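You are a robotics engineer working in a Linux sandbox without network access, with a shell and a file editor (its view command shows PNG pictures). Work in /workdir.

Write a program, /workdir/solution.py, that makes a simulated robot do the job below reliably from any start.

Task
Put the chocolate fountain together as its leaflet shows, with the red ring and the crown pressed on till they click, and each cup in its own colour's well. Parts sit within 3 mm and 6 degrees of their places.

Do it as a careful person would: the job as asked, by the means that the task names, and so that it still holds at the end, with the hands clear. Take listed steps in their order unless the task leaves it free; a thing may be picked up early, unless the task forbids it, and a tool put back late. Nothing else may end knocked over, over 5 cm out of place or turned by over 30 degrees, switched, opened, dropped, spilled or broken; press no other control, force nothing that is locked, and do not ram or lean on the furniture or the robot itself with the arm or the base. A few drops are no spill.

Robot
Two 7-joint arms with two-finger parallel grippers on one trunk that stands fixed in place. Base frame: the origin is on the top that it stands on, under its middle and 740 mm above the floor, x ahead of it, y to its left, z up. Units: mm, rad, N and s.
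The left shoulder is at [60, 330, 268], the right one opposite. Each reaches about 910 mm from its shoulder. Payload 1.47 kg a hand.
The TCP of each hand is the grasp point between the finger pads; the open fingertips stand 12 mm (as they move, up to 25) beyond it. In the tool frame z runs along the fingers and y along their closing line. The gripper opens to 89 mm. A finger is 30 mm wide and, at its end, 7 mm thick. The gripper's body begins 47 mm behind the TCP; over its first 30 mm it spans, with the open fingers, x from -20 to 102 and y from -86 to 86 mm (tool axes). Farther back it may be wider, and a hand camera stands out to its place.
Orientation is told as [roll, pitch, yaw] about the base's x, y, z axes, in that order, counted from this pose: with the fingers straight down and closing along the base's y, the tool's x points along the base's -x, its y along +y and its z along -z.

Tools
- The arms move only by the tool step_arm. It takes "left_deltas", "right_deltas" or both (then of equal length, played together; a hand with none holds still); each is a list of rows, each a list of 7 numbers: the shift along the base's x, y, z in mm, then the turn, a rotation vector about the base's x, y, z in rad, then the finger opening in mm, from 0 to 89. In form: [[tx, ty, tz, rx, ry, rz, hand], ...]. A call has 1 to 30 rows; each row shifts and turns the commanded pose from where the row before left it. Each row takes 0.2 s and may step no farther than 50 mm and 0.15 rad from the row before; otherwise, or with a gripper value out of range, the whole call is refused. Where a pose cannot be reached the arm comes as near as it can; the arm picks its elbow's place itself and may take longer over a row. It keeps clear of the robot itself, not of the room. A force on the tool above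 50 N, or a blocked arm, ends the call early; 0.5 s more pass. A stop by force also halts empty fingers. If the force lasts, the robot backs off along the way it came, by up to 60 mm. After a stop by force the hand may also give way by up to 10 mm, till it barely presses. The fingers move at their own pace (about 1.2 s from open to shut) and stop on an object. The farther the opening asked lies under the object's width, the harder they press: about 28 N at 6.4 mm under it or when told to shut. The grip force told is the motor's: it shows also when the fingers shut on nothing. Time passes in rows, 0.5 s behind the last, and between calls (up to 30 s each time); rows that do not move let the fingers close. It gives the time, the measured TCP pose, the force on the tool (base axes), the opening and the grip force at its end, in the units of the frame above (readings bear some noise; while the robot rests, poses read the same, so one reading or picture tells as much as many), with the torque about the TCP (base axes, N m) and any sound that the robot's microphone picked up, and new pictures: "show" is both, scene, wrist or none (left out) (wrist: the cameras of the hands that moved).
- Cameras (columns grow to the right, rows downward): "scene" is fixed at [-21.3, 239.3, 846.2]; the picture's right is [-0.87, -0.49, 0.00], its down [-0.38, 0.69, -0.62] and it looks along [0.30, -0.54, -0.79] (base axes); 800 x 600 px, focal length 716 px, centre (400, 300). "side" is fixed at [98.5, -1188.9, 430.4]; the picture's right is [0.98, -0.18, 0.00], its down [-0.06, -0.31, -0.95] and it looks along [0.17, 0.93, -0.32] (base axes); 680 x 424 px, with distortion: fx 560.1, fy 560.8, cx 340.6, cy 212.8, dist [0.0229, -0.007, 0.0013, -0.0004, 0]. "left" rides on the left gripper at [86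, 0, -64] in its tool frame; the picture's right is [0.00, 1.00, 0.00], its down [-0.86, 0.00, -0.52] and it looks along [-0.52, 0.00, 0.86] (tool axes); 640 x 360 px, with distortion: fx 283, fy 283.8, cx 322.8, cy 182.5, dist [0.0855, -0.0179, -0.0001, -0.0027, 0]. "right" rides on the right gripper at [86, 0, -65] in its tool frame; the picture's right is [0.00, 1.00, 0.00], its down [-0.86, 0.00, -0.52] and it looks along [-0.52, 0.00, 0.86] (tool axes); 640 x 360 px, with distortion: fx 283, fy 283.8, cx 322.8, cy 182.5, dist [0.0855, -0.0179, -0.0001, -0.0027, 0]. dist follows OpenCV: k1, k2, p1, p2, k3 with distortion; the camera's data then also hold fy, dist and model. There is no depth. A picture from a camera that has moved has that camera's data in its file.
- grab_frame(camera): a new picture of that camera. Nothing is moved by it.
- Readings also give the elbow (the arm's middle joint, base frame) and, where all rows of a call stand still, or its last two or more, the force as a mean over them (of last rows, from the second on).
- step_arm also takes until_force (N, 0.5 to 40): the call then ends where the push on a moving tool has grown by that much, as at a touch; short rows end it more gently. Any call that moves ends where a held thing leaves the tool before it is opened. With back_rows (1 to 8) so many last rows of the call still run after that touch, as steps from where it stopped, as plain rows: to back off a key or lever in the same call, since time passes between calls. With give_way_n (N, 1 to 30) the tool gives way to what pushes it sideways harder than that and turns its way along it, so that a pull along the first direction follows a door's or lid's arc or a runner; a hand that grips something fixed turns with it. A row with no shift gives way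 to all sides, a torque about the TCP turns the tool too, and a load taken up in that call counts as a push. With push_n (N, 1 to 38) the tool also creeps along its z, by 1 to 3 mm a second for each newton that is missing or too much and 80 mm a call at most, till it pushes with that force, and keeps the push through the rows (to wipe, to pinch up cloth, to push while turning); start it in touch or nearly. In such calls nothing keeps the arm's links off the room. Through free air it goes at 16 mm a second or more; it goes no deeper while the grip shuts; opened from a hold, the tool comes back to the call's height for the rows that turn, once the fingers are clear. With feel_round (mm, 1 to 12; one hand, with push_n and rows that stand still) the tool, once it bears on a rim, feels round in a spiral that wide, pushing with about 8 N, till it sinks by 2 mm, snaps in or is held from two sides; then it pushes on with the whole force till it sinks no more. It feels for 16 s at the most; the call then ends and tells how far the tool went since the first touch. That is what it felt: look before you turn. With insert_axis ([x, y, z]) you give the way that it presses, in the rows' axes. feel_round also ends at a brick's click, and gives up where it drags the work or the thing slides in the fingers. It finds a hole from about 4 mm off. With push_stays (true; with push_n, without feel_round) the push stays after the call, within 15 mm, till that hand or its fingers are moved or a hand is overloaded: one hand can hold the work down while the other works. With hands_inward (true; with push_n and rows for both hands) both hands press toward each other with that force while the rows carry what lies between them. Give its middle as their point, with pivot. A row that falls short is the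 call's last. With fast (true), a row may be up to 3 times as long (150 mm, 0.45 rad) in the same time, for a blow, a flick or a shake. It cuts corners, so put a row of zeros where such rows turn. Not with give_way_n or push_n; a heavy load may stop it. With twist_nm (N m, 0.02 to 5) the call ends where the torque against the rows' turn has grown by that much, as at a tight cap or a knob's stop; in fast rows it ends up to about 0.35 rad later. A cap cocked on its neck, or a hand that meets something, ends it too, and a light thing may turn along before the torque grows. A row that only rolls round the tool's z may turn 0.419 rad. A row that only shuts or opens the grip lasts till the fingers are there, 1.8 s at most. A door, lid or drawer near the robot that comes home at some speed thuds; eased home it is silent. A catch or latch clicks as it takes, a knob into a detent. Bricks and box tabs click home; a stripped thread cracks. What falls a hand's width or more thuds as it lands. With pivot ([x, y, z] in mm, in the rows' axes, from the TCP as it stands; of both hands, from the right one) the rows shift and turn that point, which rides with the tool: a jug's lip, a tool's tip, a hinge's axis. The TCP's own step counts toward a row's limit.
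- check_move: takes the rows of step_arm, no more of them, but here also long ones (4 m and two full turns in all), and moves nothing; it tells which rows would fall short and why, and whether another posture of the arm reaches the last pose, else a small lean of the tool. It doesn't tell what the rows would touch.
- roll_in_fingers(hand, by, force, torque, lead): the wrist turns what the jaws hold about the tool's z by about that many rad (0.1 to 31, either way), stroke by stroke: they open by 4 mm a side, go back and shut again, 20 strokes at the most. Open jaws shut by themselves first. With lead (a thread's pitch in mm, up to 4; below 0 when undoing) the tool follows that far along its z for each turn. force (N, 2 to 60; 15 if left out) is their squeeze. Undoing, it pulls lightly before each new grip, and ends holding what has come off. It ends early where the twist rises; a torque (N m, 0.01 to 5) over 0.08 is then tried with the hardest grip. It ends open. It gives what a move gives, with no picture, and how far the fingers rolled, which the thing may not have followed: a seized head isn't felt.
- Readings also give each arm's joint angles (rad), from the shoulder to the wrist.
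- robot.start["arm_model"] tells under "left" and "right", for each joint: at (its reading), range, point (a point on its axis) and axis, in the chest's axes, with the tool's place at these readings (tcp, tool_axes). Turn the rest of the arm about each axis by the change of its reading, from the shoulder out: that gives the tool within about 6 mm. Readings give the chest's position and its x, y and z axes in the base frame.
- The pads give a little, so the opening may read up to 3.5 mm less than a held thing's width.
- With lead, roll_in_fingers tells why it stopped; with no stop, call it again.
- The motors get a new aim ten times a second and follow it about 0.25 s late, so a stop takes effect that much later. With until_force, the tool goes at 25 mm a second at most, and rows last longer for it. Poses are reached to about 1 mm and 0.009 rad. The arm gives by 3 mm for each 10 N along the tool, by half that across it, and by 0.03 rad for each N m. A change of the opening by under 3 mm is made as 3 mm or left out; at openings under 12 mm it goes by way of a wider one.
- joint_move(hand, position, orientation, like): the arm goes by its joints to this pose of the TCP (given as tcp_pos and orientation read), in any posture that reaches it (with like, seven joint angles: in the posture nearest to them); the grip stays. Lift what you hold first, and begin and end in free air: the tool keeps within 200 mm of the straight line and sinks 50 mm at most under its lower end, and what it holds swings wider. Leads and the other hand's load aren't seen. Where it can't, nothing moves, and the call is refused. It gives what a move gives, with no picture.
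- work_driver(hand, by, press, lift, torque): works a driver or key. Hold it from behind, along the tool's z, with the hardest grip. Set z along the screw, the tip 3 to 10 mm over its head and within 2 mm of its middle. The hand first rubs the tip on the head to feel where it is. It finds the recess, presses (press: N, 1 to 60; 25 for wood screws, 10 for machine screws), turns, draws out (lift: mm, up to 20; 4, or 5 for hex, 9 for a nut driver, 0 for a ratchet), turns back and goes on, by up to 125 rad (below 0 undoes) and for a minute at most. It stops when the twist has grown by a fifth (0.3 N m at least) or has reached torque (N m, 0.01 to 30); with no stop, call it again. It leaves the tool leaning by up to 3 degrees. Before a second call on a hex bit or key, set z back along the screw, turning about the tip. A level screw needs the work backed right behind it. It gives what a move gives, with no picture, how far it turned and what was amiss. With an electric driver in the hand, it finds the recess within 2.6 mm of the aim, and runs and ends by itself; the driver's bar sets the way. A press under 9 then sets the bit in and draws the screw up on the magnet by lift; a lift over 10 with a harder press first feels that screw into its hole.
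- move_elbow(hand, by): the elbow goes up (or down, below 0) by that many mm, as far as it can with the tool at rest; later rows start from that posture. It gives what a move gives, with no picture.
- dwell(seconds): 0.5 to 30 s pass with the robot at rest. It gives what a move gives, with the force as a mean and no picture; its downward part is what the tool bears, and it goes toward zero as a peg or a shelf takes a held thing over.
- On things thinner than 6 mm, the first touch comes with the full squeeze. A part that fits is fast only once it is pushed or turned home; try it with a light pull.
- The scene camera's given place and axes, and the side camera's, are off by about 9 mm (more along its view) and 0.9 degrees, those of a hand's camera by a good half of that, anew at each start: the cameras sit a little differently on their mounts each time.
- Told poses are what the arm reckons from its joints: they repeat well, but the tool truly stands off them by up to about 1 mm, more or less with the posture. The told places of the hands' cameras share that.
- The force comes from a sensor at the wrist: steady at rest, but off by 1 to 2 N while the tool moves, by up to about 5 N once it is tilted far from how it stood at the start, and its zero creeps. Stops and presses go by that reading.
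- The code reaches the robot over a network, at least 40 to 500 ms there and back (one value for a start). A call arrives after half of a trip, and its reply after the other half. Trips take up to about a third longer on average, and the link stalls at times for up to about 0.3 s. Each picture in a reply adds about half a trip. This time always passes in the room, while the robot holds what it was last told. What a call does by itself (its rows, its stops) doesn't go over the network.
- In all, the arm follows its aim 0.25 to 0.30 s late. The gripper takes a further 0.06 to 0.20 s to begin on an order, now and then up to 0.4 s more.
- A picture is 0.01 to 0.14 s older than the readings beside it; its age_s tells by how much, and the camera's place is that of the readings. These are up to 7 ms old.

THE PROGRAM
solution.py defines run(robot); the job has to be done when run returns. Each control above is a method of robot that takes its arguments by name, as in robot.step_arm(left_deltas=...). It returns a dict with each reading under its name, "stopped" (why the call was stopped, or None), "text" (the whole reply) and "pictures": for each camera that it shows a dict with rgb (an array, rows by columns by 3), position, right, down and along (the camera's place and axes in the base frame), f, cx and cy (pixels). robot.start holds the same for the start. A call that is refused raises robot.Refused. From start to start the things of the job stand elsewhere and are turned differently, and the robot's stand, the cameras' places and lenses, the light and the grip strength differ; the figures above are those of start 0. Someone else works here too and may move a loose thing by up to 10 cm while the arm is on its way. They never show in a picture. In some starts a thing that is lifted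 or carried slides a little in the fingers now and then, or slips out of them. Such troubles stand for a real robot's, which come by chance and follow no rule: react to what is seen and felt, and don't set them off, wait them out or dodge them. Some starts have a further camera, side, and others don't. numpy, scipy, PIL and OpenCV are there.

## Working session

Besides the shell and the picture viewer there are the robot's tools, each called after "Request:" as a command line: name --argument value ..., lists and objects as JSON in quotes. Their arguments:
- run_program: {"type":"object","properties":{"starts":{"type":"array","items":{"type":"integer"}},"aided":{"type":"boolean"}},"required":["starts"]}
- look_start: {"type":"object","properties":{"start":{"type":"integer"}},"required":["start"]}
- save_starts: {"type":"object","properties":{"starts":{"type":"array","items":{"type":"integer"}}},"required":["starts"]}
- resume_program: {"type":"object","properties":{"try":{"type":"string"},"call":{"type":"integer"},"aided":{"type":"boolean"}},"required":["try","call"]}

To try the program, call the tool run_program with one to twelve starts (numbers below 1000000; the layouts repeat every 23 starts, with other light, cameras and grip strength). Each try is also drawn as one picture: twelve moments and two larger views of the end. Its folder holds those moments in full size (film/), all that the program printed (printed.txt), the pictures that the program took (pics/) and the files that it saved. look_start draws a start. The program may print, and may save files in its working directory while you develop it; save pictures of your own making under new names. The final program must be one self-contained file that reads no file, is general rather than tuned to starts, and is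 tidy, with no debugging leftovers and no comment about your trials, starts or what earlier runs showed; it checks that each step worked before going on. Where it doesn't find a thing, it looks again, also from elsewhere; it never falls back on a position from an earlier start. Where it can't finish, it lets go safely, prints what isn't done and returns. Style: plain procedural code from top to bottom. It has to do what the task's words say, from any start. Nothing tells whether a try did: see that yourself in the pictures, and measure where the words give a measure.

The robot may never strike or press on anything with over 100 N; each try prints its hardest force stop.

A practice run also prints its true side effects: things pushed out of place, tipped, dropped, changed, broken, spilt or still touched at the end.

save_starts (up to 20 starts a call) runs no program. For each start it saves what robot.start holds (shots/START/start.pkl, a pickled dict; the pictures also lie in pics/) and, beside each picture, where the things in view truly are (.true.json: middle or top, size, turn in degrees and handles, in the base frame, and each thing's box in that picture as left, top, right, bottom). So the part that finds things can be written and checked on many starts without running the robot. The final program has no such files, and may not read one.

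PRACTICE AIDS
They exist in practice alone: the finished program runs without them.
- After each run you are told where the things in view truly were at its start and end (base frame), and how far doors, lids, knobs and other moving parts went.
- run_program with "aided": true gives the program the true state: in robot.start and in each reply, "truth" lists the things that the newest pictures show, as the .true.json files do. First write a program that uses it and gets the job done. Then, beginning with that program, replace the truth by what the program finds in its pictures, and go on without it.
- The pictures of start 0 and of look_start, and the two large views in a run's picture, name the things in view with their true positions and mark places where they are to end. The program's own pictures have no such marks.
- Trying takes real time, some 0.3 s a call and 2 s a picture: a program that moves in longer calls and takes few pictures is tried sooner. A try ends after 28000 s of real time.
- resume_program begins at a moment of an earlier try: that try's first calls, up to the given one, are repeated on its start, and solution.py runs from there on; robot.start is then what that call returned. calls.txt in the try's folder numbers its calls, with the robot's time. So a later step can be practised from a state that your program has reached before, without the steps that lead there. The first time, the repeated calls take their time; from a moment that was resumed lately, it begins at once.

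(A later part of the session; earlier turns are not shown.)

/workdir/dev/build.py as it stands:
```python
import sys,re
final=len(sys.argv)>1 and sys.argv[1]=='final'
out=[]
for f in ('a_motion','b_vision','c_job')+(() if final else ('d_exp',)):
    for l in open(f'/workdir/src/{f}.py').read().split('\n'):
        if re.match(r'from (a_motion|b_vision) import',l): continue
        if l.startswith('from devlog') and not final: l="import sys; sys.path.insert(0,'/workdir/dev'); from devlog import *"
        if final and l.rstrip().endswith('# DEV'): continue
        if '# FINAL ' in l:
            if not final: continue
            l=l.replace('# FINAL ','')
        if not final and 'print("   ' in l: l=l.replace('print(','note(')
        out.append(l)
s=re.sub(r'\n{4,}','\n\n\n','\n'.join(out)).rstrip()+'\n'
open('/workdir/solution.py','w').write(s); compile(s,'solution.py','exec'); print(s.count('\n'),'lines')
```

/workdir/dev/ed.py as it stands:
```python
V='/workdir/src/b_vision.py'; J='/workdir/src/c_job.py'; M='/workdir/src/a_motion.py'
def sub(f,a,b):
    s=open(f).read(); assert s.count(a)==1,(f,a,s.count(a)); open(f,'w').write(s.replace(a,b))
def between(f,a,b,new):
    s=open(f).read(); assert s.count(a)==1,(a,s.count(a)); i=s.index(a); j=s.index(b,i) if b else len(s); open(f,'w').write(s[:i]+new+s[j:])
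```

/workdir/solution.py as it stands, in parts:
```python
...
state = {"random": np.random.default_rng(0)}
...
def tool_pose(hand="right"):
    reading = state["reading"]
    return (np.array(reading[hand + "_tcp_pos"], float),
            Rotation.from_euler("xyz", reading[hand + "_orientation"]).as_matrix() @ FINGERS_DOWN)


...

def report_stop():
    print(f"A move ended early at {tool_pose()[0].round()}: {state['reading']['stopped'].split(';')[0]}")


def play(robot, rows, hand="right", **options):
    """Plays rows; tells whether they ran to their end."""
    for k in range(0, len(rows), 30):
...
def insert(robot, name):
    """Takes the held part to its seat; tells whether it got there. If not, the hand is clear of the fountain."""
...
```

```bash
cd /workdir; sed -n 345,700p src/b_vision.py | grep -v "^$"
```

```text
    for angle in np.radians(np.arange(0, 360, 15)):
        along, across = np.moveaxis(cells @ turn(2, angle)[:2, :2], -1, 0)
        body = (np.abs(along) < half) & (np.abs(across) < radius - 6)
        margin = np.abs(np.maximum(np.abs(along) - half, np.abs(across) - radius) - 10) < 4
        inner, left, right = (cv2.filter2D(tint / cover, -1, np.float32(part / part.sum()))
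                              for part in (body, margin & (across > 0), margin & (across < 0)))
        foot = peaks(inner - np.maximum(left, right), 1, taken)[0] - half * heading(angle) + radius * UP
        places.append((foot, turn(2, angle) @ turn(1, np.pi / 2), 0.0))
    return places
def span_for(name, place, shift):
    """How far a thing that rests on the table may be from this place; the stepped tower can lie aslant."""
    spin = {"auger": np.pi, "base": 0.07, "leaflet": 0.04}.get(name, 0)
    if is_lying(place):
        return [3 * (name == "tower"), shift, shift, 0.02 * shift, 0.1 * (name == "tower"), spin]
    return [shift, shift, 0, 0, 0, spin]
def hue_share(view, name, place):
    """How much of a thing's upper rim shows its own colour, or no strong colour if it is of steel."""
    if name in ("base", "tower", "auger"):
        return 1
    radius, height = np.mean(SECTION[shape_of(name)][:2], 0)
    pixels = project(view, place[0] + (radius * heading(np.arange(0, 6.2, 0.2)) + height * UP) @ place[1].T)
    seen = sample(open_area(view), pixels)[0] > 0.9
    colours = sample(view["colours"], pixels)[0]
    right = likeness(colours, name) if name in HUES else np.ptp(colours - state["table colour"], axis=1) < 0.25
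    return right[seen].sum() / max(seen.sum(), 5)
def quality_of(views, name, place, shares):
    """How well a thing shows, by its edges and its colour, in the two best pictures."""
    scores = sorted(share * min(0.4 + hue_share(view, name, place), 1) for view, share in zip(views, shares))
    return np.mean(scores[-2:]) if scores else 0
def rate(views, name, place, shift):
    """Fits a thing that stands upright; returns how well it shows, and its place."""
    place, shares = fit(views, name, place, span_for(name, place, shift))
    return quality_of(views, name, place, shares), place
def least_quality(name, place):
    """How well a part has to show to count as found; the auger and a toppled tower show fewer edges."""
    if name in CUPS:
        return 0.68 if is_lying(place) else 0.58
    return 0.45 if name == "auger" or is_lying(place) else 0.58
def shows_top(view, name, place):
    """Whether a thing is seen from above; a view from the side doesn't tell how far off it is."""
    ray = (camera_pose(view)[0] - place[0]) @ place[1] - pivot_of(name)
    return ray[2] > 0.45 * np.linalg.norm(ray)
def note_sightings(views, name, place, shift):
    """Notes the ray along which each picture shows a thing that stands still, to calibrate the camera by."""
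    height = 45 if name == "base" else SECTION[shape_of(name)][0][1]
    for view in views:
        found, share = fit([view], name, place, span_for(name, place, shift))
        if share[0] > 0.6 and name != "auger" and is_upright(place) and shows_top(view, name, place):
            eye, axes = camera_pose(view)
            point, key = found[0] + height * UP, f"{name} {state['surveys']}"
            state["sightings"].append((key, view["eye"], view["axes"], (point - eye) @ axes, point))
def calibrate():
    """Finds how the camera must sit on its mount for all sightings of each thing to agree."""
    if not state["sightings"]:
        return
    keys, eyes, axes, rays, points = (np.array(column) for column in zip(*state["sightings"]))
    _, leading, mark = np.unique(keys, return_index=True, return_inverse=True)
    spread = np.hypot(0.4, 0.0015 * np.linalg.norm(rays, axis=1, keepdims=True))
    def errors(x):
        eye = eyes + axes @ x[:3]
        ray = np.einsum("nij,nj->ni", axes, Rotation.from_rotvec(x[3:6] / 500).apply(rays))
        hit = eye[:, :2] + ray[:, :2] * ((points[:, 2] - eye[:, 2]) / ray[:, 2])[:, None]
        return np.r_[((hit - (points[leading, :2] + x[6:].reshape(-1, 2))[mark]) / spread).ravel(), x[:6] / 10]
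    x = np.r_[state["mount"] * [1, 1, 1, 500, 500, 500], np.zeros(2 * len(leading))]
    for loss in ("soft_l1", "cauchy"):
        x = least_squares(errors, x, loss=loss, f_scale=2, ftol=1e-5).x
    state["mount"] = x[:6] / [1, 1, 1, 500, 500, 500]
    state["residual"] = np.sqrt(np.median(errors(x) ** 2))  # DEV
def find_base(views):
    spot = standing_spots(views, "base", 9, 1)[0]
    around = np.arange(0, 2 * np.pi, 0.03)
    tint = 0
    for view in views:
        pixels = project(view, spot + WELL_RADIUS * heading(around[:, None] + WELL_ANGLES)[:, :, None] + 19 * UP
                         + 22 * heading(np.arange(0, 6.2, 0.4))).reshape(len(around), -1, 2)
        colours = sample(view["colours"], pixels)
        tint = tint + sum(likeness(colours, cup) for cup in CUPS).mean(1)
    return upright(spot, around[np.argmax(gaussian_filter1d(tint, 6, mode="wrap"))])
def match_wells(views, base):
    """Which way each cup's well lies from the base's middle well, by the wells' colours."""
    rims = (base[0] + WELL_RADIUS * heading(base[2] + WELL_ANGLES)[:, None] + 19 * UP
            + 22.3 * heading(np.arange(0, 6.2, 0.2)))
    tints = sum(np.array([likeness(sample(view["colours"], project(view, rims)), cup).mean(1) for cup in CUPS])
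                for view in views)
    return dict(zip(CUPS, WELL_ANGLES[linear_sum_assignment(-tints)[1]]))
def find_leaflet(views):
    places = [upright((x, y, 0)) for x in range(420, 600, 45) for y in range(-550, -100, 45)]
    fits = [fit(views, "leaflet", place, span_for("leaflet", place, 25)) for place in places]
    return max(fits, key=lambda found: np.sum(found[1] ** 2))
def cylinders_of(name, place):
    """Upright cylinders (x, y, radius, top) that hold a thing."""
    if is_lying(place):
        radius = LYING_RADIUS[shape_of(name)]
        axis = place[0] + np.linspace(8, height_of(name) - 8, 6)[:, None] * place[1][:, 2]
        return [(x, y, radius, z + radius) for x, y, z in axis]
    if not is_upright(place):
        return [(*place[0][:2], max(SECTION[shape_of(name)])[0], place[0][2])]
    found = []
    for shape, at in pieces_of(name, place[2]):
        section = np.array(SECTION[shape], float)
        x, y, z = place[0] + at
        found += [(x, y, *size) for size in BULK.get(shape, [section.max(0)]) + np.array([0, z])]
    return found
def find_lying(views, name, taken):
    """Rates a toppled part at its likeliest place; its ends tell which way it points and how far along it lies."""
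    _, (foot, axes, _) = max((rate(views, name, place, 8) for place in lying_places(views, name, taken)), key=first)
    half, reverse = height_of(name) / 2, turn(2, np.pi) @ axes
    middles = foot + (half + np.arange(-40, 41, 10))[:, None] * axes[:, 2]
    return max((rate(views, name, (middle - half * way[:, 2], way, 0.0), 6)
                for middle in middles for way in (axes, reverse)), key=first)
def pointed_rightly(views, name, place):
    """A cup's place, end for end if need be: its open end is the one that is darker in its middle than at its rim."""
    if name not in CUPS:
        return place
    rings = np.array([4, 8, 12, 18.4])[:, None, None] * heading(np.arange(0, 6.2, 0.26)) + height_of(name) * UP
    votes = 0
    for way, (origin, axes, _) in ((1, place), (-1, end_for_end(name, place))):
        for view in views:
            pixels = project(view, origin + rings @ axes.T)
            if shows_top(view, name, (origin, axes, 0)) and sample(open_area(view), pixels).min() > 0.9:
                light = sample(view["colours"], pixels).mean(-1)
                votes += way * np.clip(light[3].mean() - light[:3].mean() - 0.25, -0.3, 0.3)
    return place if votes >= 0 else end_for_end(name, place)
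def best_readings(rated, only_clear):
    """Gives each part its best place, and each spot of the table to the part that shows best there."""
    found = {}
    for quality, place, name in sorted(rated, key=first, reverse=True):
        vacant = all(np.linalg.norm(place[0] - other[0]) > 35 for other in found.values())
        margin = only_clear * (0.28 if name in CUPS else 0.12)
        if quality > least_quality(name, place) + margin and name not in found and vacant:
            found[name] = place
    return found
def find_parts(views, names, taken):
    """Where the named parts are on the table; one that doesn't clearly stand is looked for lying as well."""
    rated = [(*rate(views, name, upright(spot), 6), name)
             for name in names for spot in standing_spots(views, name, 3, 6, taken)]
    clear = best_readings(rated, True)
    taken = taken + [cylinder for name, place in clear.items() for cylinder in cylinders_of(name, place)]
    for name in names:
        if name not in clear and shape_of(name) in LYING_RADIUS:
            rated.append((*find_lying(views, name, taken), name))
    state['rated'] = rated  # DEV
    return {name: pointed_rightly(views, name, place) for name, place in best_readings(rated, False).items()}
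```

View /workdir/runs/031_start144/film.png

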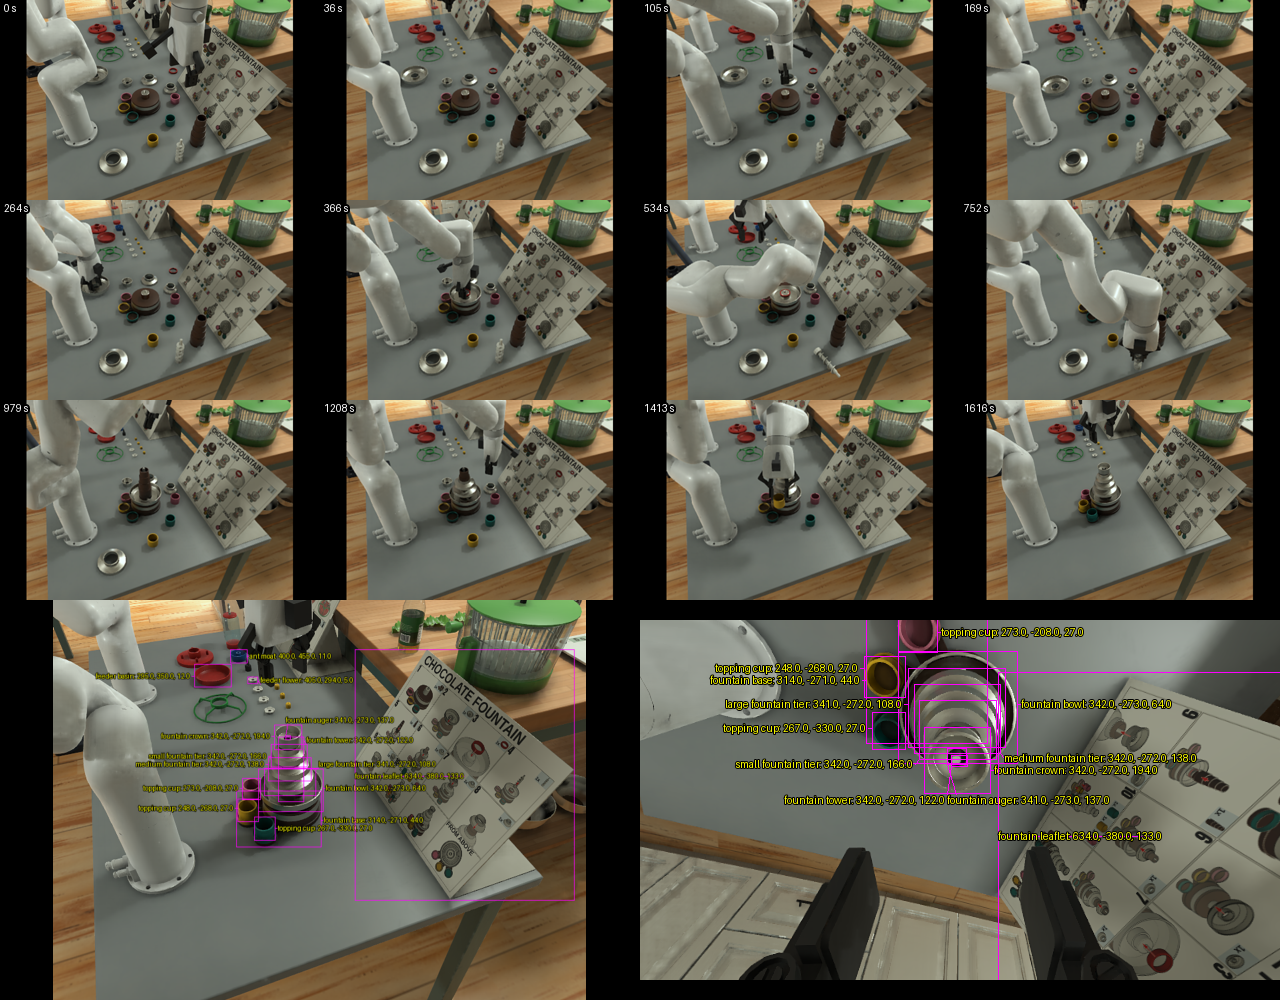

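```bash
cd /workdir; cat dev/lint.py; sed -n 1,12p solution.py; tail -n 32 solution.py; grep -n "print(" solution.py; awk 'length>120' solution.py | wc -l
```

```text
import ast,builtins,re
s=open('/workdir/solution.py').read(); t=ast.parse(s)
for i,l in enumerate(s.split('\n'),1):
    if len(l)>120: print('long',i,l)
    if re.search(r'DEV|FINAL|\bnote\(|\btrace\b|\brecord\(|\bsys\b|open\(|START',l): print('dev?',i,l)
top=set(dir(builtins))
for n in t.body:
    if isinstance(n,ast.FunctionDef): top.add(n.name)
    elif isinstance(n,(ast.Import,ast.ImportFrom)): top|={a.asname or a.name for a in n.names}
    else: top|={x.id for x in ast.walk(n) if isinstance(x,ast.Name) and isinstance(x.ctx,ast.Store)}
loads={x.id for x in ast.walk(t) if isinstance(x,ast.Name) and isinstance(x.ctx,ast.Load)}
print('unused top',sorted(top-loads-set(dir(builtins))))
for n in t.body:
    if isinstance(n,ast.FunctionDef):
        st={x.id for x in ast.walk(n) if isinstance(x,ast.Name) and isinstance(x.ctx,ast.Store)}|{x.arg for x in ast.walk(n) if isinstance(x,ast.arg)}|{x.name for x in ast.walk(n) if isinstance(x,(ast.FunctionDef,ast.ExceptHandler)) and x is not n and x.name}
        ld={x.id for x in ast.walk(n) if isinstance(x,ast.Name) and isinstance(x.ctx,ast.Load)}
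        if ld-st-top: print('undefined',n.name,ld-st-top)
        if st-ld-{'_'}: print('unused',n.name,st-ld-{'_'})
        sh=(st&top)-set(dir(builtins))-{'_','link','a','b','radius','point'}
        if sh: print('shadows',n.name,sh)
"""Assemble the chocolate fountain with the right arm and its hand camera. Units: mm, rad, N."""
import cv2
import numpy as np
from scipy.ndimage import gaussian_filter1d
from scipy.optimize import least_squares, linear_sum_assignment
from scipy.spatial.transform import Rotation

UP = np.array([0.0, 0.0, 1.0])
FINGERS_DOWN = np.diag([-1.0, 1.0, -1.0])

# ---------------------------------------------------------------- the arm

            return True
    return False


def assemble(robot):
    park_left_arm(robot)
    if not any(survey(robot) for _ in range(3)):
        print("The fountain's base was not found")
        return
    study_base(robot)
    make_room(robot)
    for name in STACK:
        if not do_step(robot, name):
            return
    placed = [cup for cup in cups_in_turn() if do_step(robot, cup)]
    views = study_base(robot)
    for cup in placed:
        if not is_seated(views, cup):
            state["fitted"].remove(cup)
            do_step(robot, cup)


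def run(robot):
    state.update(reading=robot.start, opening=89, heard="", leaflets=[(430, -150, 800)], mount=np.zeros(6),
                 sightings=[], surveys=0, base=None, wells={}, loose={}, fitted=[], shunned=np.zeros(len(YAWS)))
    try:
        assemble(robot)
    except robot.Refused as refusal:
        print("A move was refused:", refusal)
        set_down_here(robot)
    rise_clear(robot, 340)
    print("Not done: " + ", ".join(not_fitted()) if not_fitted() else "All parts are seen in their places")
232:    print(f"A move ended early at {tool_pose()[0].round()}: {state['reading']['stopped'].split(';')[0]}")
1483:        print(f"The {name} was not taken; trying again")
1487:        print(f"The {name} is not upright; turning it")
1492:        print(f"The {name} did not go in; putting it down" if gripping() else f"The {name} left the fingers")
1576:                    print(f"Not done: the {name} was not heard to click")
1584:        print("The fountain's base was not found")
1605:        print("A move was refused:", refusal)
1608:    print("Not done: " + ", ".join(not_fitted()) if not_fitted() else "All parts are seen in their places")
0
```

```bash
cd /workdir; cat > /tmp/e.py <<'E'
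import sys; sys.path.insert(0,'/workdir/dev')
from ed import *
sub(M,'''def report_stop():
    print(f"A move ended early at {tool_pose()[0].round()}: {state['reading']['stopped'].split(';')[0]}")
''','''def report_stop():
    """Tells of a move that met something; whether a part is still held is checked by the steps that carry it."""
    reason = state["reading"]["stopped"].split(";")[0]
    if "held thing" not in reason:
        print(f"A move ended early at {tool_pose()[0].round()}: {reason}")
''')
E
python3 /tmp/e.py; python3 dev/build.py final && python3 dev/lint.py; diff dev/final_v7.py solution.py; cp solution.py dev/final_v8.py
```

```text
1611 lines
unused top ['run']
232c232,235
<     print(f"A move ended early at {tool_pose()[0].round()}: {state['reading']['stopped'].split(';')[0]}")
---
>     """Tells of a move that met something; whether a part is still held is checked by the steps that carry it."""
>     reason = state["reading"]["stopped"].split(";")[0]
>     if "held thing" not in reason:
>         print(f"A move ended early at {tool_pose()[0].round()}: {reason}")
```

Request:
run_program --starts '[152,153,154,155,156,157,158,159,160,161,162,163]'

```text
start 152: the program ran to its end; ended at 801 s after 554 calls; force stops 0; side effects: none; picture: runs/032_start152/film.png
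truly, at the start (base frame, mm): fountain base middle [303.0, -131.0, 44.0], turned -93.0 degrees; fountain bowl middle [184.0, 86.0, 14.0], turned -58.0 degrees; fountain auger middle [369.0, -445.0, 61.0], turned -93.0 degrees; fountain tower middle [458.0, -273.0, 68.0], turned 1.0 degrees; large fountain tier middle [260.0, -377.0, 14.0], turned 56.0 degrees; medium fountain tier middle [433.0, 49.0, 14.0], turned -8.0 degrees; small fountain tier middle [461.0, -86.0, 14.0], turned -117.0 degrees; topping cup middle [477.0, -405.0, 17.0], turned -16.0 degrees; topping cup middle [377.0, -313.0, 17.0], turned 132.0 degrees; topping cup middle [98.0, -143.0, 17.0], turned 53.0 degrees; sealing ring middle [517.0, 152.0, 5.0], turned -40.0 degrees; fountain crown middle [469.0, -187.0, 12.0], turned 92.0 degrees; spinner crank middle [764.0, -50.0, 288.0], turned to 0.0 degrees (shut 0.0, open 360.0); fountain leaflet middle [634.0, -280.0, 133.0], turned -90.0 degrees; salad oil bottle middle [770.0, 130.0, 259.0], turned 170.0 degrees; bee guard middle [462.0, 220.0, 7.0], turned -90.0 degrees
truly, at the end (base frame, mm): fountain base middle [303.0, -131.0, 44.0], turned -93.0 degrees; fountain bowl middle [330.0, -132.0, 64.0], turned -109.0 degrees; fountain auger middle [330.0, -132.0, 137.0], turned -33.0 degrees; fountain tower middle [330.0, -132.0, 122.0], turned -9.0 degrees; large fountain tier middle [330.0, -132.0, 108.0], turned 134.0 degrees; medium fountain tier middle [330.0, -132.0, 138.0], turned -29.0 degrees; small fountain tier middle [330.0, -131.0, 166.0], turned -37.0 degrees; topping cup middle [261.0, -68.0, 27.0], turned 21.0 degrees; topping cup middle [236.0, -128.0, 27.0], turned 152.0 degrees; topping cup middle [255.0, -189.0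, 27.0], turned -7.0 degrees; sealing ring middle [330.0, -132.0, 71.0], turned -56.0 degrees; fountain crown middle [330.0, -132.0, 194.0], turned 99.0 degrees; feeder basin middle [295.0, 450.0, 12.0], turned -90.0 degrees; feeder flower middle [405.0, 394.0, 5.0], turned -90.0 degrees; perch ring middle [280.0, 280.0, 12.0], turned -90.0 degrees; feeder flower middle [405.0, 333.0, 5.0], turned -73.0 degrees
truly, parts that move: spinner crank turns from 0 (shut) to 360 (open) degrees: 0 at the start, 0 to 0 on the way, 0 at the end; spinner basket turns from 0 (shut) to 360 (open) degrees: 0 at the start, 0 to 0 on the way, 0 at the end
All parts are seen in their places

start 153: the program ran to its end; ended at 822 s after 555 calls; force stops 0; side effects: none; picture: runs/032_start153/film.png
truly, at the start (base frame, mm): fountain base middle [241.0, -65.0, 44.0], turned 1.0 degrees; fountain bowl middle [188.0, 118.0, 14.0], turned -95.0 degrees; fountain auger middle [418.0, -247.0, 61.0], turned -93.0 degrees; fountain tower middle [444.0, -325.0, 68.0], turned -117.0 degrees; large fountain tier middle [210.0, -252.0, 14.0], turned -63.0 degrees; medium fountain tier middle [457.0, 116.0, 14.0], turned -114.0 degrees; small fountain tier middle [444.0, -21.0, 14.0], turned -87.0 degrees; topping cup middle [196.0, -358.0, 17.0], turned 89.0 degrees; topping cup middle [378.0, -108.0, 17.0], turned 162.0 degrees; topping cup middle [359.0, -242.0, 17.0], turned -148.0 degrees; sealing ring middle [317.0, 145.0, 5.0], turned -123.0 degrees; fountain crown middle [449.0, -169.0, 12.0], turned 4.0 degrees; spinner crank middle [764.0, 50.0, 288.0], turned to 0.0 degrees (shut 0.0, open 360.0); fountain leaflet middle [630.0, -171.0, 133.0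], turned -92.0 degrees; lid middle [770.0, 230.0, 354.0], turned 170.0 degrees; salad oil bottle middle [770.0, 230.0, 259.0], turned 170.0 degrees
truly, at the end (base frame, mm): fountain base middle [241.0, -65.0, 44.0], turned 1.0 degrees; fountain bowl middle [241.0, -37.0, 64.0], turned -16.0 degrees; fountain auger middle [241.0, -38.0, 137.0], turned -59.0 degrees; fountain tower middle [241.0, -37.0, 122.0], turned -58.0 degrees; large fountain tier middle [241.0, -38.0, 108.0], turned 25.0 degrees; medium fountain tier middle [241.0, -38.0, 138.0], turned -95.0 degrees; small fountain tier middle [241.0, -39.0, 166.0], turned -87.0 degrees; topping cup middle [182.0, -110.0, 27.0], turned 78.0 degrees; topping cup middle [242.0, -132.0, 27.0], turned -160.0 degrees; topping cup middle [302.0, -109.0, 27.0], turned -109.0 degrees; sealing ring middle [241.0, -38.0, 71.0], turned -107.0 degrees; fountain crown middle [241.0, -37.0, 194.0], turned 29.0 degrees; perch ring middle [280.0, 380.0, 12.0], turned -90.0 degrees; feeder flower middle [405.0, 433.0, 5.0], turned -73.0 degrees; feeder flower middle [405.0, 372.0, 5.0], turned -56.0 degrees; feeder flower middle [405.0, 494.0, 5.0], turned -90.0 degrees
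truly, parts that move: spinner crank turns from 0 (shut) to 360 (open) degrees: 0 at the start, 0 to 0 on the way, 0 at the end
All parts are seen in their places

start 154: the program ran to its end; ended at 1027 s after 656 calls; force stops 0; side effects: none; picture: runs/032_start154/film.png
truly, at the start (base frame, mm): fountain base middle [274.0, -262.0, 44.0], turned -93.0 degrees; fountain bowl middle [139.0, -71.0, 14.0], turned -14.0 degrees; fountain auger middle [498.0, -468.0, 61.0], turned -122.0 degrees; fountain tower middle [436.0, -539.0, 68.0], turned -110.0 degrees; large fountain tier middle [185.0, -441.0, 14.0], turned -13.0 degrees; medium fountain tier middle [456.0, -212.0, 14.0], turned -175.0 degrees; small fountain tier middle [550.0, -99.0, 14.0], turned -178.0 degrees; topping cup middle [342.0, -467.0, 17.0], turned 179.0 degrees; topping cup middle [451.0, -385.0, 17.0], turned 113.0 degrees; topping cup middle [308.0, -551.0, 17.0], turned 27.0 degrees; sealing ring middle [324.0, -8.0, 5.0], turned -28.0 degrees; fountain crown middle [443.0, -310.0, 12.0], turned -159.0 degrees; fountain leaflet middle [634.0, -380.0, 133.0], turned -90.0 degrees; lid middle [770.0, 30.0, 354.0], turned 170.0 degrees; salad oil bottle middle [770.0, 30.0, 259.0], turned 170.0 degrees; bee guard middle [462.0, 120.0, 7.0], turned -90.0 degrees
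truly, at the end (base frame, mm): fountain base middle [274.0, -262.0, 44.0], turned -93.0 degrees; fountain bowl middle [302.0, -264.0, 64.0], turned -74.0 degrees; fountain auger middle [301.0, -263.0, 137.0], turned -33.0 degrees; fountain tower middle [302.0, -263.0, 122.0], turned -59.0 degrees; large fountain tier middle [301.0, -263.0, 108.0], turned 15.0 degrees; medium fountain tier middle [301.0, -263.0, 138.0], turned 176.0 degrees; small fountain tier middle [301.0, -263.0, 166.0], turned 142.0 degrees; topping cup middle [233.0, -200.0, 27.0], turned -141.0 degrees; topping cup middle [208.0, -259.0, 27.0], turned 122.0 degrees; topping cup middle [227.0, -321.0, 27.0], turned 108.0 degrees; sealing ring middle [301.0, -263.0, 71.0], turned -26.0 degrees; fountain crown middle [302.0, -263.0, 194.0], turned -134.0 degrees; feeder basin middle [295.0, 350.0, 12.0], turned -90.0 degrees; feeder flower middle [405.0, 294.0, 5.0], turned -90.0 degrees; fountain leaflet middle [634.0, -380.0, 133.0], turned -90.0 degrees; bee guard middle [462.0, 285.0, 7.0], turned -90.0 degrees
truly, parts that move: spinner crank turns from 0 (shut) to 360 (open) degrees: 0 at the start, 0 to 0 on the way, 0 at the end; spinner basket turns from 0 (shut) to 360 (open) degrees: 0 at the start, 0 to 0 on the way, 0 at the end
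The teal cup was not taken; trying again
All parts are seen in their places

start 155: the program ran to its end; ended at 1089 s after 672 calls; force stops 0; side effects: none; picture: runs/032_start155/film.png
truly, at the start (base frame, mm): fountain base middle [260.0, -292.0, 44.0], turned -79.0 degrees; fountain bowl middle [133.0, -83.0, 14.0], turned -95.0 degrees; fountain auger middle [371.0, -564.0, 61.0], turned -107.0 degrees; fountain tower middle [441.0, -454.0, 68.0], turned 162.0 degrees; large fountain tier middle [267.0, -514.0, 14.0], turned 173.0 degrees; medium fountain tier middle [460.0, -51.0, 14.0], turned 18.0 degrees; small fountain tier middle [446.0, -176.0, 14.0], turned -152.0 degrees; topping cup middle [363.0, -471.0, 17.0], turned -90.0 degrees; topping cup middle [479.0, -525.0, 17.0], turned 177.0 degrees; topping cup middle [418.0, -325.0, 17.0], turned -33.0 degrees; sealing ring middle [271.0, -35.0, 5.0], turned -32.0 degrees; fountain crown middle [135.0, -472.0, 12.0], turned 102.0 degrees; salad oil bottle middle [770.0, 30.0, 259.0], turned 170.0 degrees; spinner crank middle [764.0, -150.0, 288.0], turned to 0.0 degrees (shut 0.0, open 360.0); bee guard middle [462.0, 120.0, 7.0], turned -90.0 degrees; feeder flower middle [406.0, 112.0, 5.0], turned -39.0 degrees
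truly, at the end (base frame, mm): fountain base middle [276.0, -285.0, 44.0], turned -78.0 degrees; fountain bowl middle [303.0, -279.0, 64.0], turned -143.0 degrees; fountain auger middle [302.0, -280.0, 137.0], turned -17.0 degrees; fountain tower middle [302.0, -279.0, 122.0], turned -155.0 degrees; large fountain tier middle [302.0, -279.0, 108.0], turned -132.0 degrees; medium fountain tier middle [302.0, -279.0, 138.0], turned 11.0 degrees; small fountain tier middle [302.0, -279.0, 166.0], turned 161.0 degrees; topping cup middle [219.0, -234.0, 27.0], turned 50.0 degrees; topping cup middle [211.0, -299.0, 27.0], turned -153.0 degrees; topping cup middle [245.0, -353.0, 27.0], turned -12.0 degrees; sealing ring middle [302.0, -280.0, 71.0], turned -62.0 degrees; fountain crown middle [302.0, -279.0, 194.0], turned 150.0 degrees; feeder basin middle [295.0, 350.0, 12.0], turned -90.0 degrees; ant moat middle [400.0, 455.0, 11.0], turned -90.0 degrees; feeder flower middle [405.0, 294.0, 5.0], turned -90.0 degrees; fountain leaflet middle [634.0, -380.0, 133.0], turned -90.0 degrees
truly, parts that move: spinner crank turns from 0 (shut) to 360 (open) degrees: 0 at the start, 0 to 0 on the way, 0 at the end
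The teal cup was not taken; trying again
All parts are seen in their places

start 156: the program ran to its end; ended at 1023 s after 596 calls; force stops 0; side effects: none; picture: runs/032_start156/film.png
truly, at the start (base frame, mm): fountain base middle [240.0, -135.0, 44.0], turned 0.0 degrees; fountain bowl middle [178.0, 103.0, 14.0], turned -82.0 degrees; fountain auger middle [365.0, -418.0, 61.0], turned -101.0 degrees; fountain tower middle [428.0, -458.0, 68.0], turned -73.0 degrees; large fountain tier middle [195.0, -334.0, 14.0], turned -105.0 degrees; medium fountain tier middle [447.0, -23.0, 14.0], turned -83.0 degrees; small fountain tier middle [396.0, -125.0, 14.0], turned -86.0 degrees; topping cup middle [388.0, -322.0, 17.0], turned -50.0 degrees; topping cup middle [463.0, -310.0, 17.0], turned 23.0 degrees; topping cup middle [257.0, -460.0, 17.0], turned -30.0 degrees; sealing ring middle [296.0, 163.0, 5.0], turned -107.0 degrees; fountain crown middle [432.0, -213.0, 12.0], turned -114.0 degrees; lid middle [770.0, 130.0, 354.0], turned 170.0 degrees; salad oil bottle middle [770.0, 130.0, 259.0], turned 170.0 degrees; fountain leaflet middle [634.0, -280.0, 133.0], turned -90.0 degrees; bee guard middle [462.0, 220.0, 7.0], turned -90.0 degrees
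truly, at the end (base frame, mm): fountain base middle [240.0, -135.0, 44.0], turned 0.0 degrees; fountain bowl middle [239.0, -107.0, 64.0], turned -83.0 degrees; fountain auger middle [240.0, -108.0, 137.0], turned -61.0 degrees; fountain tower middle [240.0, -107.0, 122.0], turned 6.0 degrees; large fountain tier middle [240.0, -107.0, 108.0], turned -94.0 degrees; medium fountain tier middle [240.0, -106.0, 138.0], turned -73.0 degrees; small fountain tier middle [240.0, -107.0, 166.0], turned -76.0 degrees; topping cup middle [180.0, -180.0, 27.0], turned 11.0 degrees; topping cup middle [240.0, -201.0, 27.0], turned 53.0 degrees; topping cup middle [301.0, -179.0, 27.0], turned 41.0 degrees; sealing ring middle [240.0, -108.0, 71.0], turned -111.0 degrees; fountain crown middle [240.0, -107.0, 194.0], turned -63.0 degrees; feeder basin middle [295.0, 450.0, 12.0], turned -90.0 degrees; feeder flower middle [405.0, 394.0, 5.0], turned -90.0 degrees; perch ring middle [280.0, 280.0, 12.0], turned -90.0 degrees; feeder flower middle [405.0, 333.0, 5.0], turned -73.0 degrees
The crown was not taken; trying again
All parts are seen in their places

start 157: the program ran to its end; ended at 1058 s after 604 calls; force stops 0; side effects: none; picture: runs/032_start157/film.png
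truly, at the start (base frame, mm): fountain base middle [248.0, -320.0, 44.0], turned -90.0 degrees; fountain bowl middle [47.0, -176.0, 14.0], turned 41.0 degrees; fountain auger middle [296.0, -534.0, 61.0], turned -106.0 degrees; fountain tower middle [399.0, -544.0, 68.0], turned 108.0 degrees; large fountain tier middle [142.0, -504.0, 14.0], turned 164.0 degrees; medium fountain tier middle [359.0, -167.0, 14.0], turned -1.0 degrees; small fountain tier middle [471.0, -129.0, 14.0], turned 116.0 degrees; topping cup middle [323.0, -611.0, 17.0], turned -163.0 degrees; topping cup middle [301.0, -466.0, 17.0], turned 141.0 degrees; topping cup middle [234.0, -608.0, 17.0], turned 167.0 degrees; sealing ring middle [249.0, -140.0, 5.0], turned 89.0 degrees; fountain crown middle [419.0, -409.0, 12.0], turned -120.0 degrees; salad oil bottle middle [720.0, -20.0, 259.0], turned 170.0 degrees; lid middle [720.0, -20.0, 354.0], turned 170.0 degrees; bee guard middle [412.0, 70.0, 7.0], turned -90.0 degrees; feeder flower middle [356.0, 62.0, 5.0], turned -39.0 degrees
truly, at the end (base frame, mm): fountain base middle [281.0, -318.0, 44.0], turned -89.0 degrees; fountain bowl middle [309.0, -318.0, 64.0], turned -19.0 degrees; fountain auger middle [308.0, -318.0, 137.0], turned -28.0 degrees; fountain tower middle [309.0, -318.0, 122.0], turned 150.0 degrees; large fountain tier middle [309.0, -318.0, 108.0], turned -153.0 degrees; medium fountain tier middle [309.0, -318.0, 138.0], turned -1.0 degrees; small fountain tier middle [309.0, -318.0, 166.0], turned 96.0 degrees; topping cup middle [236.0, -258.0, 27.0], turned -124.0 degrees; topping cup middle [215.0, -319.0, 27.0], turned 151.0 degrees; topping cup middle [238.0, -379.0, 27.0], turned -133.0 degrees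; sealing ring middle [308.0, -318.0, 71.0], turned 57.0 degrees; fountain crown middle [309.0, -318.0, 194.0], turned -96.0 degrees; ant moat middle [350.0, 405.0, 11.0], turned -90.0 degrees; fountain leaflet middle [584.0, -430.0, 133.0], turned -90.0 degrees; feeder basin middle [245.0, 300.0, 12.0], turned -90.0 degrees; feeder leaflet middle [584.0, 410.0, 133.0], turned -90.0 degrees
truly, parts that move: spinner crank turns from 0 (shut) to 360 (open) degrees: 0 at the start, 0 to 0 on the way, 0 at the end
All parts are seen in their places

start 158: the program ran to its end; ended at 1091 s after 633 calls; force stops 0; side effects: none; picture: runs/032_start158/film.png
truly, at the start (base frame, mm): fountain base middle [298.0, -270.0, 44.0], turned -90.0 degrees; fountain bowl middle [180.0, -82.0, 14.0], turned 82.0 degrees; fountain auger middle [383.0, -571.0, 61.0], turned -71.0 degrees; fountain tower middle [472.0, -526.0, 68.0], turned 93.0 degrees; large fountain tier middle [211.0, -455.0, 14.0], turned 130.0 degrees; medium fountain tier middle [334.0, -103.0, 14.0], turned -105.0 degrees; small fountain tier middle [469.0, -228.0, 14.0], turned -102.0 degrees; topping cup middle [391.0, -493.0, 17.0], turned 164.0 degrees; topping cup middle [474.0, -402.0, 17.0], turned 86.0 degrees; topping cup middle [120.0, -203.0, 17.0], turned 166.0 degrees; sealing ring middle [370.0, 24.0, 5.0], turned -85.0 degrees; fountain crown middle [464.0, -331.0, 12.0], turned -103.0 degrees; bee guard middle [462.0, 120.0, 7.0], turned -90.0 degrees; feeder flower middle [406.0, 112.0, 5.0], turned -39.0 degrees; bee guard middle [462.0, 175.0, 7.0], turned -90.0 degrees; feeder flower middle [405.0, 172.0, 5.0], turned -56.0 degrees
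truly, at the end (base frame, mm): fountain base middle [298.0, -270.0, 44.0], turned -90.0 degrees; fountain bowl middle [325.0, -270.0, 64.0], turned 39.0 degrees; fountain auger middle [325.0, -270.0, 137.0], turned 29.0 degrees; fountain tower middle [326.0, -270.0, 122.0], turned 113.0 degrees; large fountain tier middle [326.0, -270.0, 108.0], turned 169.0 degrees; medium fountain tier middle [326.0, -270.0, 138.0], turned -116.0 degrees; small fountain tier middle [326.0, -270.0, 166.0], turned -113.0 degrees; topping cup middle [253.0, -209.0, 27.0], turned -146.0 degrees; topping cup middle [231.0, -270.0, 27.0], turned 134.0 degrees; topping cup middle [253.0, -330.0, 27.0], turned 49.0 degrees; sealing ring middle [325.0, -270.0, 71.0], turned -89.0 degrees; fountain crown middle [326.0, -270.0, 194.0], turned -87.0 degrees; fountain leaflet middle [634.0, -380.0, 133.0], turned -90.0 degrees; bee guard middle [462.0, 285.0, 7.0], turned -90.0 degrees; feeder flower middle [405.0, 233.0, 5.0], turned -73.0 degrees; feeder leaflet middle [634.0, 460.0, 133.0], turned -90.0 degrees
The teal cup was not taken; trying again
All parts are seen in their places

start 159: the program ran to its end; ended at 1051 s after 647 calls; force stops 1, the hardest at 50 N; side effects: none; picture: runs/032_start159/film.png
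truly, at the start (base frame, mm): fountain base middle [239.0, -305.0, 44.0], turned -90.0 degrees; fountain bowl middle [228.0, -136.0, 14.0], turned -90.0 degrees; fountain auger middle [289.0, -595.0, 61.0], turned -83.0 degrees; fountain tower middle [202.0, -604.0, 68.0], turned -7.0 degrees; large fountain tier middle [62.0, -474.0, 14.0], turned 93.0 degrees; medium fountain tier middle [397.0, -124.0, 14.0], turned 122.0 degrees; small fountain tier middle [389.0, -251.0, 14.0], turned -73.0 degrees; topping cup middle [417.0, -398.0, 17.0], turned 71.0 degrees; topping cup middle [404.0, -545.0, 17.0], turned -4.0 degrees; topping cup middle [230.0, -459.0, 17.0], turned -38.0 degrees; sealing ring middle [120.0, -27.0, 5.0], turned -19.0 degrees; fountain crown middle [335.0, -531.0, 12.0], turned -94.0 degrees; bee guard middle [412.0, 70.0, 7.0], turned -90.0 degrees; feeder flower middle [356.0, 62.0, 5.0], turned -39.0 degrees; bee guard middle [412.0, 125.0, 7.0], turned -90.0 degrees; feeder flower middle [355.0, 122.0, 5.0], turned -56.0 degrees
truly, at the end (base frame, mm): fountain base middle [270.0, -327.0, 44.0], turned -111.0 degrees; fountain bowl middle [295.0, -337.0, 64.0], turned -137.0 degrees; fountain auger middle [295.0, -337.0, 137.0], turned -52.0 degrees; fountain tower middle [295.0, -337.0, 122.0], turned -5.0 degrees; large fountain tier middle [295.0, -337.0, 108.0], turned 163.0 degrees; medium fountain tier middle [295.0, -337.0, 138.0], turned 82.0 degrees; small fountain tier middle [295.0, -337.0, 166.0], turned -84.0 degrees; topping cup middle [250.0, -255.0, 27.0], turned 104.0 degrees; topping cup middle [207.0, -304.0, 27.0], turned 7.0 degrees; topping cup middle [207.0, -367.0, 27.0], turned -8.0 degrees; fountain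 crown middle [295.0, -337.0, 194.0], turned -81.0 degrees; ant moat middle [350.0, 405.0, 11.0], turned -90.0 degrees; fountain leaflet middle [584.0, -430.0, 133.0], turned -90.0 degrees; feeder basin middle [245.0, 300.0, 12.0], turned -90.0 degrees; feeder leaflet middle [584.0, 410.0, 133.0], turned -90.0 degrees; feeder flower middle [355.0, 244.0, 5.0], turned -90.0 degrees
truly, parts that move: spinner crank turns from 0 (shut) to 360 (open) degrees: 0 at the start, 0 to 0 on the way, 0 at the end
A move ended early at [ 295. -336.  101.]: stopped in row 1 (right hand): the force on the tool passed its limit at 50 N (the readings are from after the stop)
All parts are seen in their places

start 160: the program ran to its end; ended at 815 s after 547 calls; force stops 0; side effects: none; picture: runs/032_start160/film.png
truly, at the start (base frame, mm): fountain base middle [269.0, -374.0, 44.0], turned -91.0 degrees; fountain bowl middle [86.0, -130.0, 14.0], turned -95.0 degrees; fountain auger middle [301.0, -638.0, 61.0], turned -92.0 degrees; fountain tower middle [364.0, -533.0, 68.0], turned -116.0 degrees; large fountain tier middle [166.0, -534.0, 14.0], turned -91.0 degrees; medium fountain tier middle [360.0, -220.0, 14.0], turned -90.0 degrees; small fountain tier middle [521.0, -173.0, 14.0], turned -149.0 degrees; topping cup middle [259.0, -569.0, 17.0], turned -175.0 degrees; topping cup middle [240.0, -650.0, 17.0], turned -13.0 degrees; topping cup middle [270.0, -250.0, 17.0], turned -82.0 degrees; sealing ring middle [215.0, -42.0, 5.0], turned 100.0 degrees; fountain crown middle [410.0, -337.0, 12.0], turned 20.0 degrees; lid middle [720.0, -70.0, 354.0], turned 170.0 degrees; salad oil bottle middle [720.0, -70.0, 259.0], turned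 170.0 degrees; bee guard middle [412.0, 20.0, 7.0], turned -90.0 degrees; bee guard middle [412.0, 75.0, 7.0], turned -90.0 degrees
truly, at the end (base frame, mm): fountain base middle [269.0, -374.0, 44.0], turned -91.0 degrees; fountain bowl middle [297.0, -374.0, 64.0], turned -176.0 degrees; fountain auger middle [297.0, -374.0, 137.0], turned -30.0 degrees; fountain tower middle [297.0, -374.0, 122.0], turned -106.0 degrees; large fountain tier middle [296.0, -374.0, 108.0], turned -42.0 degrees; medium fountain tier middle [297.0, -374.0, 138.0], turned -111.0 degrees; small fountain tier middle [297.0, -374.0, 166.0], turned -160.0 degrees; topping cup middle [226.0, -312.0, 27.0], turned -114.0 degrees; topping cup middle [203.0, -373.0, 27.0], turned 16.0 degrees; topping cup middle [224.0, -433.0, 27.0], turned 128.0 degrees; sealing ring middle [296.0, -374.0, 71.0], turned 45.0 degrees; fountain crown middle [297.0, -374.0, 194.0], turned -7.0 degrees; ant moat middle [350.0, 355.0, 11.0], turned -90.0 degrees; fountain leaflet middle [584.0, -480.0, 133.0], turned -90.0 degrees; feeder leaflet middle [584.0, 360.0, 133.0], turned -90.0 degrees; feeder basin middle [245.0, 250.0, 12.0], turned -90.0 degrees
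truly, parts that move: spinner crank turns from 0 (shut) to 360 (open) degrees: 0 at the start, 0 to 0 on the way, 0 at the end
All parts are seen in their places

start 161: the program ran to its end; ended at 1530 s after 618 calls; force stops 0; side effects: fountain bowl on the floor; picture: runs/032_start161/film.png
truly, at the start (base frame, mm): fountain base middle [211.0, -206.0, 44.0], turned -90.0 degrees; fountain bowl middle [190.0, -21.0, 14.0], turned 172.0 degrees; fountain auger middle [283.0, -482.0, 61.0], turned -94.0 degrees; fountain tower middle [410.0, -407.0, 68.0], turned -138.0 degrees; large fountain tier middle [181.0, -434.0, 14.0], turned 150.0 degrees; medium fountain tier middle [360.0, -70.0, 14.0], turned -90.0 degrees; small fountain tier middle [354.0, -169.0, 14.0], turned -92.0 degrees; topping cup middle [300.0, -407.0, 17.0], turned -74.0 degrees; topping cup middle [393.0, -521.0, 17.0], turned 121.0 degrees; topping cup middle [311.0, -346.0, 17.0], turned -93.0 degrees; sealing ring middle [410.0, 27.0, 5.0], turned 5.0 degrees; fountain crown middle [364.0, -271.0, 12.0], turned -80.0 degrees; spinner crank middle [714.0, -100.0, 288.0], turned to 0.0 degrees (shut 0.0, open 360.0); salad oil bottle middle [720.0, 80.0, 259.0], turned 170.0 degrees; bee guard middle [412.0, 170.0, 7.0], turned -90.0 degrees; feeder flower middle [356.0, 162.0, 5.0], turned -39.0 degrees
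truly, at the end (base frame, mm): fountain base middle [240.0, -255.0, 44.0], turned -69.0 degrees; fountain bowl middle [224.0, -603.0, -726.0], turned -37.0 degrees; fountain auger middle [283.0, -482.0, 61.0], turned -94.0 degrees; fountain tower middle [410.0, -407.0, 68.0], turned -138.0 degrees; large fountain tier middle [181.0, -434.0, 14.0], turned 150.0 degrees; medium fountain tier middle [360.0, -70.0, 14.0], turned -90.0 degrees; small fountain tier middle [354.0, -169.0, 14.0], turned -92.0 degrees; topping cup middle [300.0, -407.0, 17.0], turned -74.0 degrees; topping cup middle [393.0, -521.0, 17.0], turned 121.0 degrees; topping cup middle [311.0, -346.0, 17.0], turned -93.0 degrees; sealing ring middle [410.0, 27.0, 5.0], turned 5.0 degrees; fountain crown middle [364.0, -271.0, 12.0], turned -80.0 degrees; feeder basin middle [245.0, 400.0, 12.0], turned -90.0 degrees; ant moat middle [350.0, 505.0, 11.0], turned -90.0 degrees; feeder flower middle [355.0, 344.0, 5.0], turned -90.0 degrees; bee guard middle [412.0, 335.0, 7.0], turned -90.0 degrees
truly, parts that move: spinner crank turns from 0 (shut) to 360 (open) degrees: 0 at the start, 0 to 0 on the way, 0 at the end
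The bowl did not go in; putting it down
Not done: bowl, ring, auger, tower, large tier, medium tier, small tier, crown, pink cup, yellow cup, teal cup

start 162: the program ran to its end; ended at 1005 s after 582 calls; force stops 0; side effects: none; picture: runs/032_start162/film.png
truly, at the start (base frame, mm): fountain base middle [258.0, -75.0, 44.0], turned -176.0 degrees; fountain bowl middle [92.0, 149.0, 14.0], turned -100.0 degrees; fountain auger middle [368.0, -330.0, 61.0], turned -73.0 degrees; fountain tower middle [454.0, -269.0, 68.0], turned -15.0 degrees; large fountain tier middle [237.0, -283.0, 14.0], turned 55.0 degrees; medium fountain tier middle [434.0, 120.0, 14.0], turned -38.0 degrees; small fountain tier middle [432.0, -24.0, 14.0], turned -118.0 degrees; topping cup middle [449.0, -345.0, 17.0], turned 127.0 degrees; topping cup middle [493.0, -181.0, 17.0], turned -114.0 degrees; topping cup middle [407.0, -191.0, 17.0], turned -2.0 degrees; sealing ring middle [555.0, 141.0, 5.0], turned 100.0 degrees; fountain crown middle [455.0, -115.0, 12.0], turned -90.0 degrees; spinner crank middle [764.0, 50.0, 288.0], turned to 0.0 degrees (shut 0.0, open 360.0); fountain leaflet middle [637.0, -171.0, 133.0], turned -91.0 degrees; salad oil bottle middle [770.0, 230.0, 259.0], turned 170.0 degrees; lid middle [770.0, 230.0, 354.0], turned 170.0 degrees
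truly, at the end (base frame, mm): fountain base middle [258.0, -75.0, 44.0], turned -176.0 degrees; fountain bowl middle [260.0, -101.0, 64.0], turned -170.0 degrees; fountain auger middle [260.0, -101.0, 137.0], turned -56.0 degrees; fountain tower middle [260.0, -102.0, 122.0], turned 15.0 degrees; large fountain tier middle [260.0, -102.0, 108.0], turned 65.0 degrees; medium fountain tier middle [260.0, -101.0, 138.0], turned -49.0 degrees; small fountain tier middle [260.0, -102.0, 166.0], turned -108.0 degrees; topping cup middle [316.0, -26.0, 27.0], turned -152.0 degrees; topping cup middle [254.0, -7.0, 27.0], turned -124.0 degrees; topping cup middle [195.0, -33.0, 27.0], turned 7.0 degrees; sealing ring middle [260.0, -102.0, 71.0], turned 145.0 degrees; fountain crown middle [260.0, -102.0, 194.0], turned -61.0 degrees; perch ring middle [280.0, 380.0, 12.0], turned -90.0 degrees; feeder flower middle [405.0, 433.0, 5.0], turned -73.0 degrees; feeder basin middle [295.0, 550.0, 12.0], turned -90.0 degrees; feeder flower middle [405.0, 372.0, 5.0], turned -56.0 degrees
truly, parts that move: spinner crank turns from 0 (shut) to 360 (open) degrees: 0 at the start, 0 to 0 on the way, 0 at the end
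All parts are seen in their places

start 163: the program ran to its end; ended at 1050 s after 636 calls; force stops 0; side effects: none; picture: runs/032_start163/film.png
truly, at the start (base frame, mm): fountain base middle [298.0, -270.0, 44.0], turned -90.0 degrees; fountain bowl middle [186.0, -100.0, 14.0], turned -93.0 degrees; fountain auger middle [287.0, -575.0, 61.0], turned -104.0 degrees; fountain tower middle [461.0, -321.0, 68.0], turned -81.0 degrees; large fountain tier middle [182.0, -438.0, 14.0], turned 9.0 degrees; medium fountain tier middle [448.0, 11.0, 14.0], turned 11.0 degrees; small fountain tier middle [368.0, -103.0, 14.0], turned 101.0 degrees; topping cup middle [478.0, -421.0, 17.0], turned -6.0 degrees; topping cup middle [480.0, -526.0, 17.0], turned -101.0 degrees; topping cup middle [357.0, -390.0, 17.0], turned -89.0 degrees; sealing ring middle [306.0, -9.0, 5.0], turned -81.0 degrees; fountain crown middle [351.0, -460.0, 12.0], turned 7.0 degrees; bee guard middle [462.0, 120.0, 7.0], turned -90.0 degrees; feeder flower middle [406.0, 112.0, 5.0], turned -39.0 degrees; salad oil bottle middle [770.0, 30.0, 259.0], turned 170.0 degrees; bee guard middle [462.0, 175.0, 7.0], turned -90.0 degrees
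truly, at the end (base frame, mm): fountain base middle [298.0, -270.0, 44.0], turned -90.0 degrees; fountain bowl middle [325.0, -270.0, 64.0], turned -174.0 degrees; fountain auger middle [325.0, -270.0, 137.0], turned -30.0 degrees; fountain tower middle [325.0, -269.0, 122.0], turned -55.0 degrees; large fountain tier middle [325.0, -269.0, 108.0], turned 46.0 degrees; medium fountain tier middle [326.0, -269.0, 138.0], turned -25.0 degrees; small fountain tier middle [326.0, -270.0, 166.0], turned 71.0 degrees; topping cup middle [253.0, -210.0, 27.0], turned -6.0 degrees; topping cup middle [231.0, -271.0, 27.0], turned -50.0 degrees; topping cup middle [254.0, -330.0, 27.0], turned -78.0 degrees; sealing ring middle [325.0, -270.0, 71.0], turned -133.0 degrees; fountain crown middle [325.0, -269.0, 194.0], turned 52.0 degrees; feeder basin middle [295.0, 350.0, 12.0], turned -90.0 degrees; ant moat middle [400.0, 455.0, 11.0], turned -90.0 degrees; fountain leaflet middle [634.0, -380.0, 133.0], turned -90.0 degrees; feeder flower middle [405.0, 294.0, 5.0], turned -90.0 degrees
truly, parts that move: spinner crank turns from 0 (shut) to 360 (open) degrees: 0 at the start, 0 to 0 on the way, 0 at the end
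The bowl was not taken; trying again
All parts are seen in their places
```

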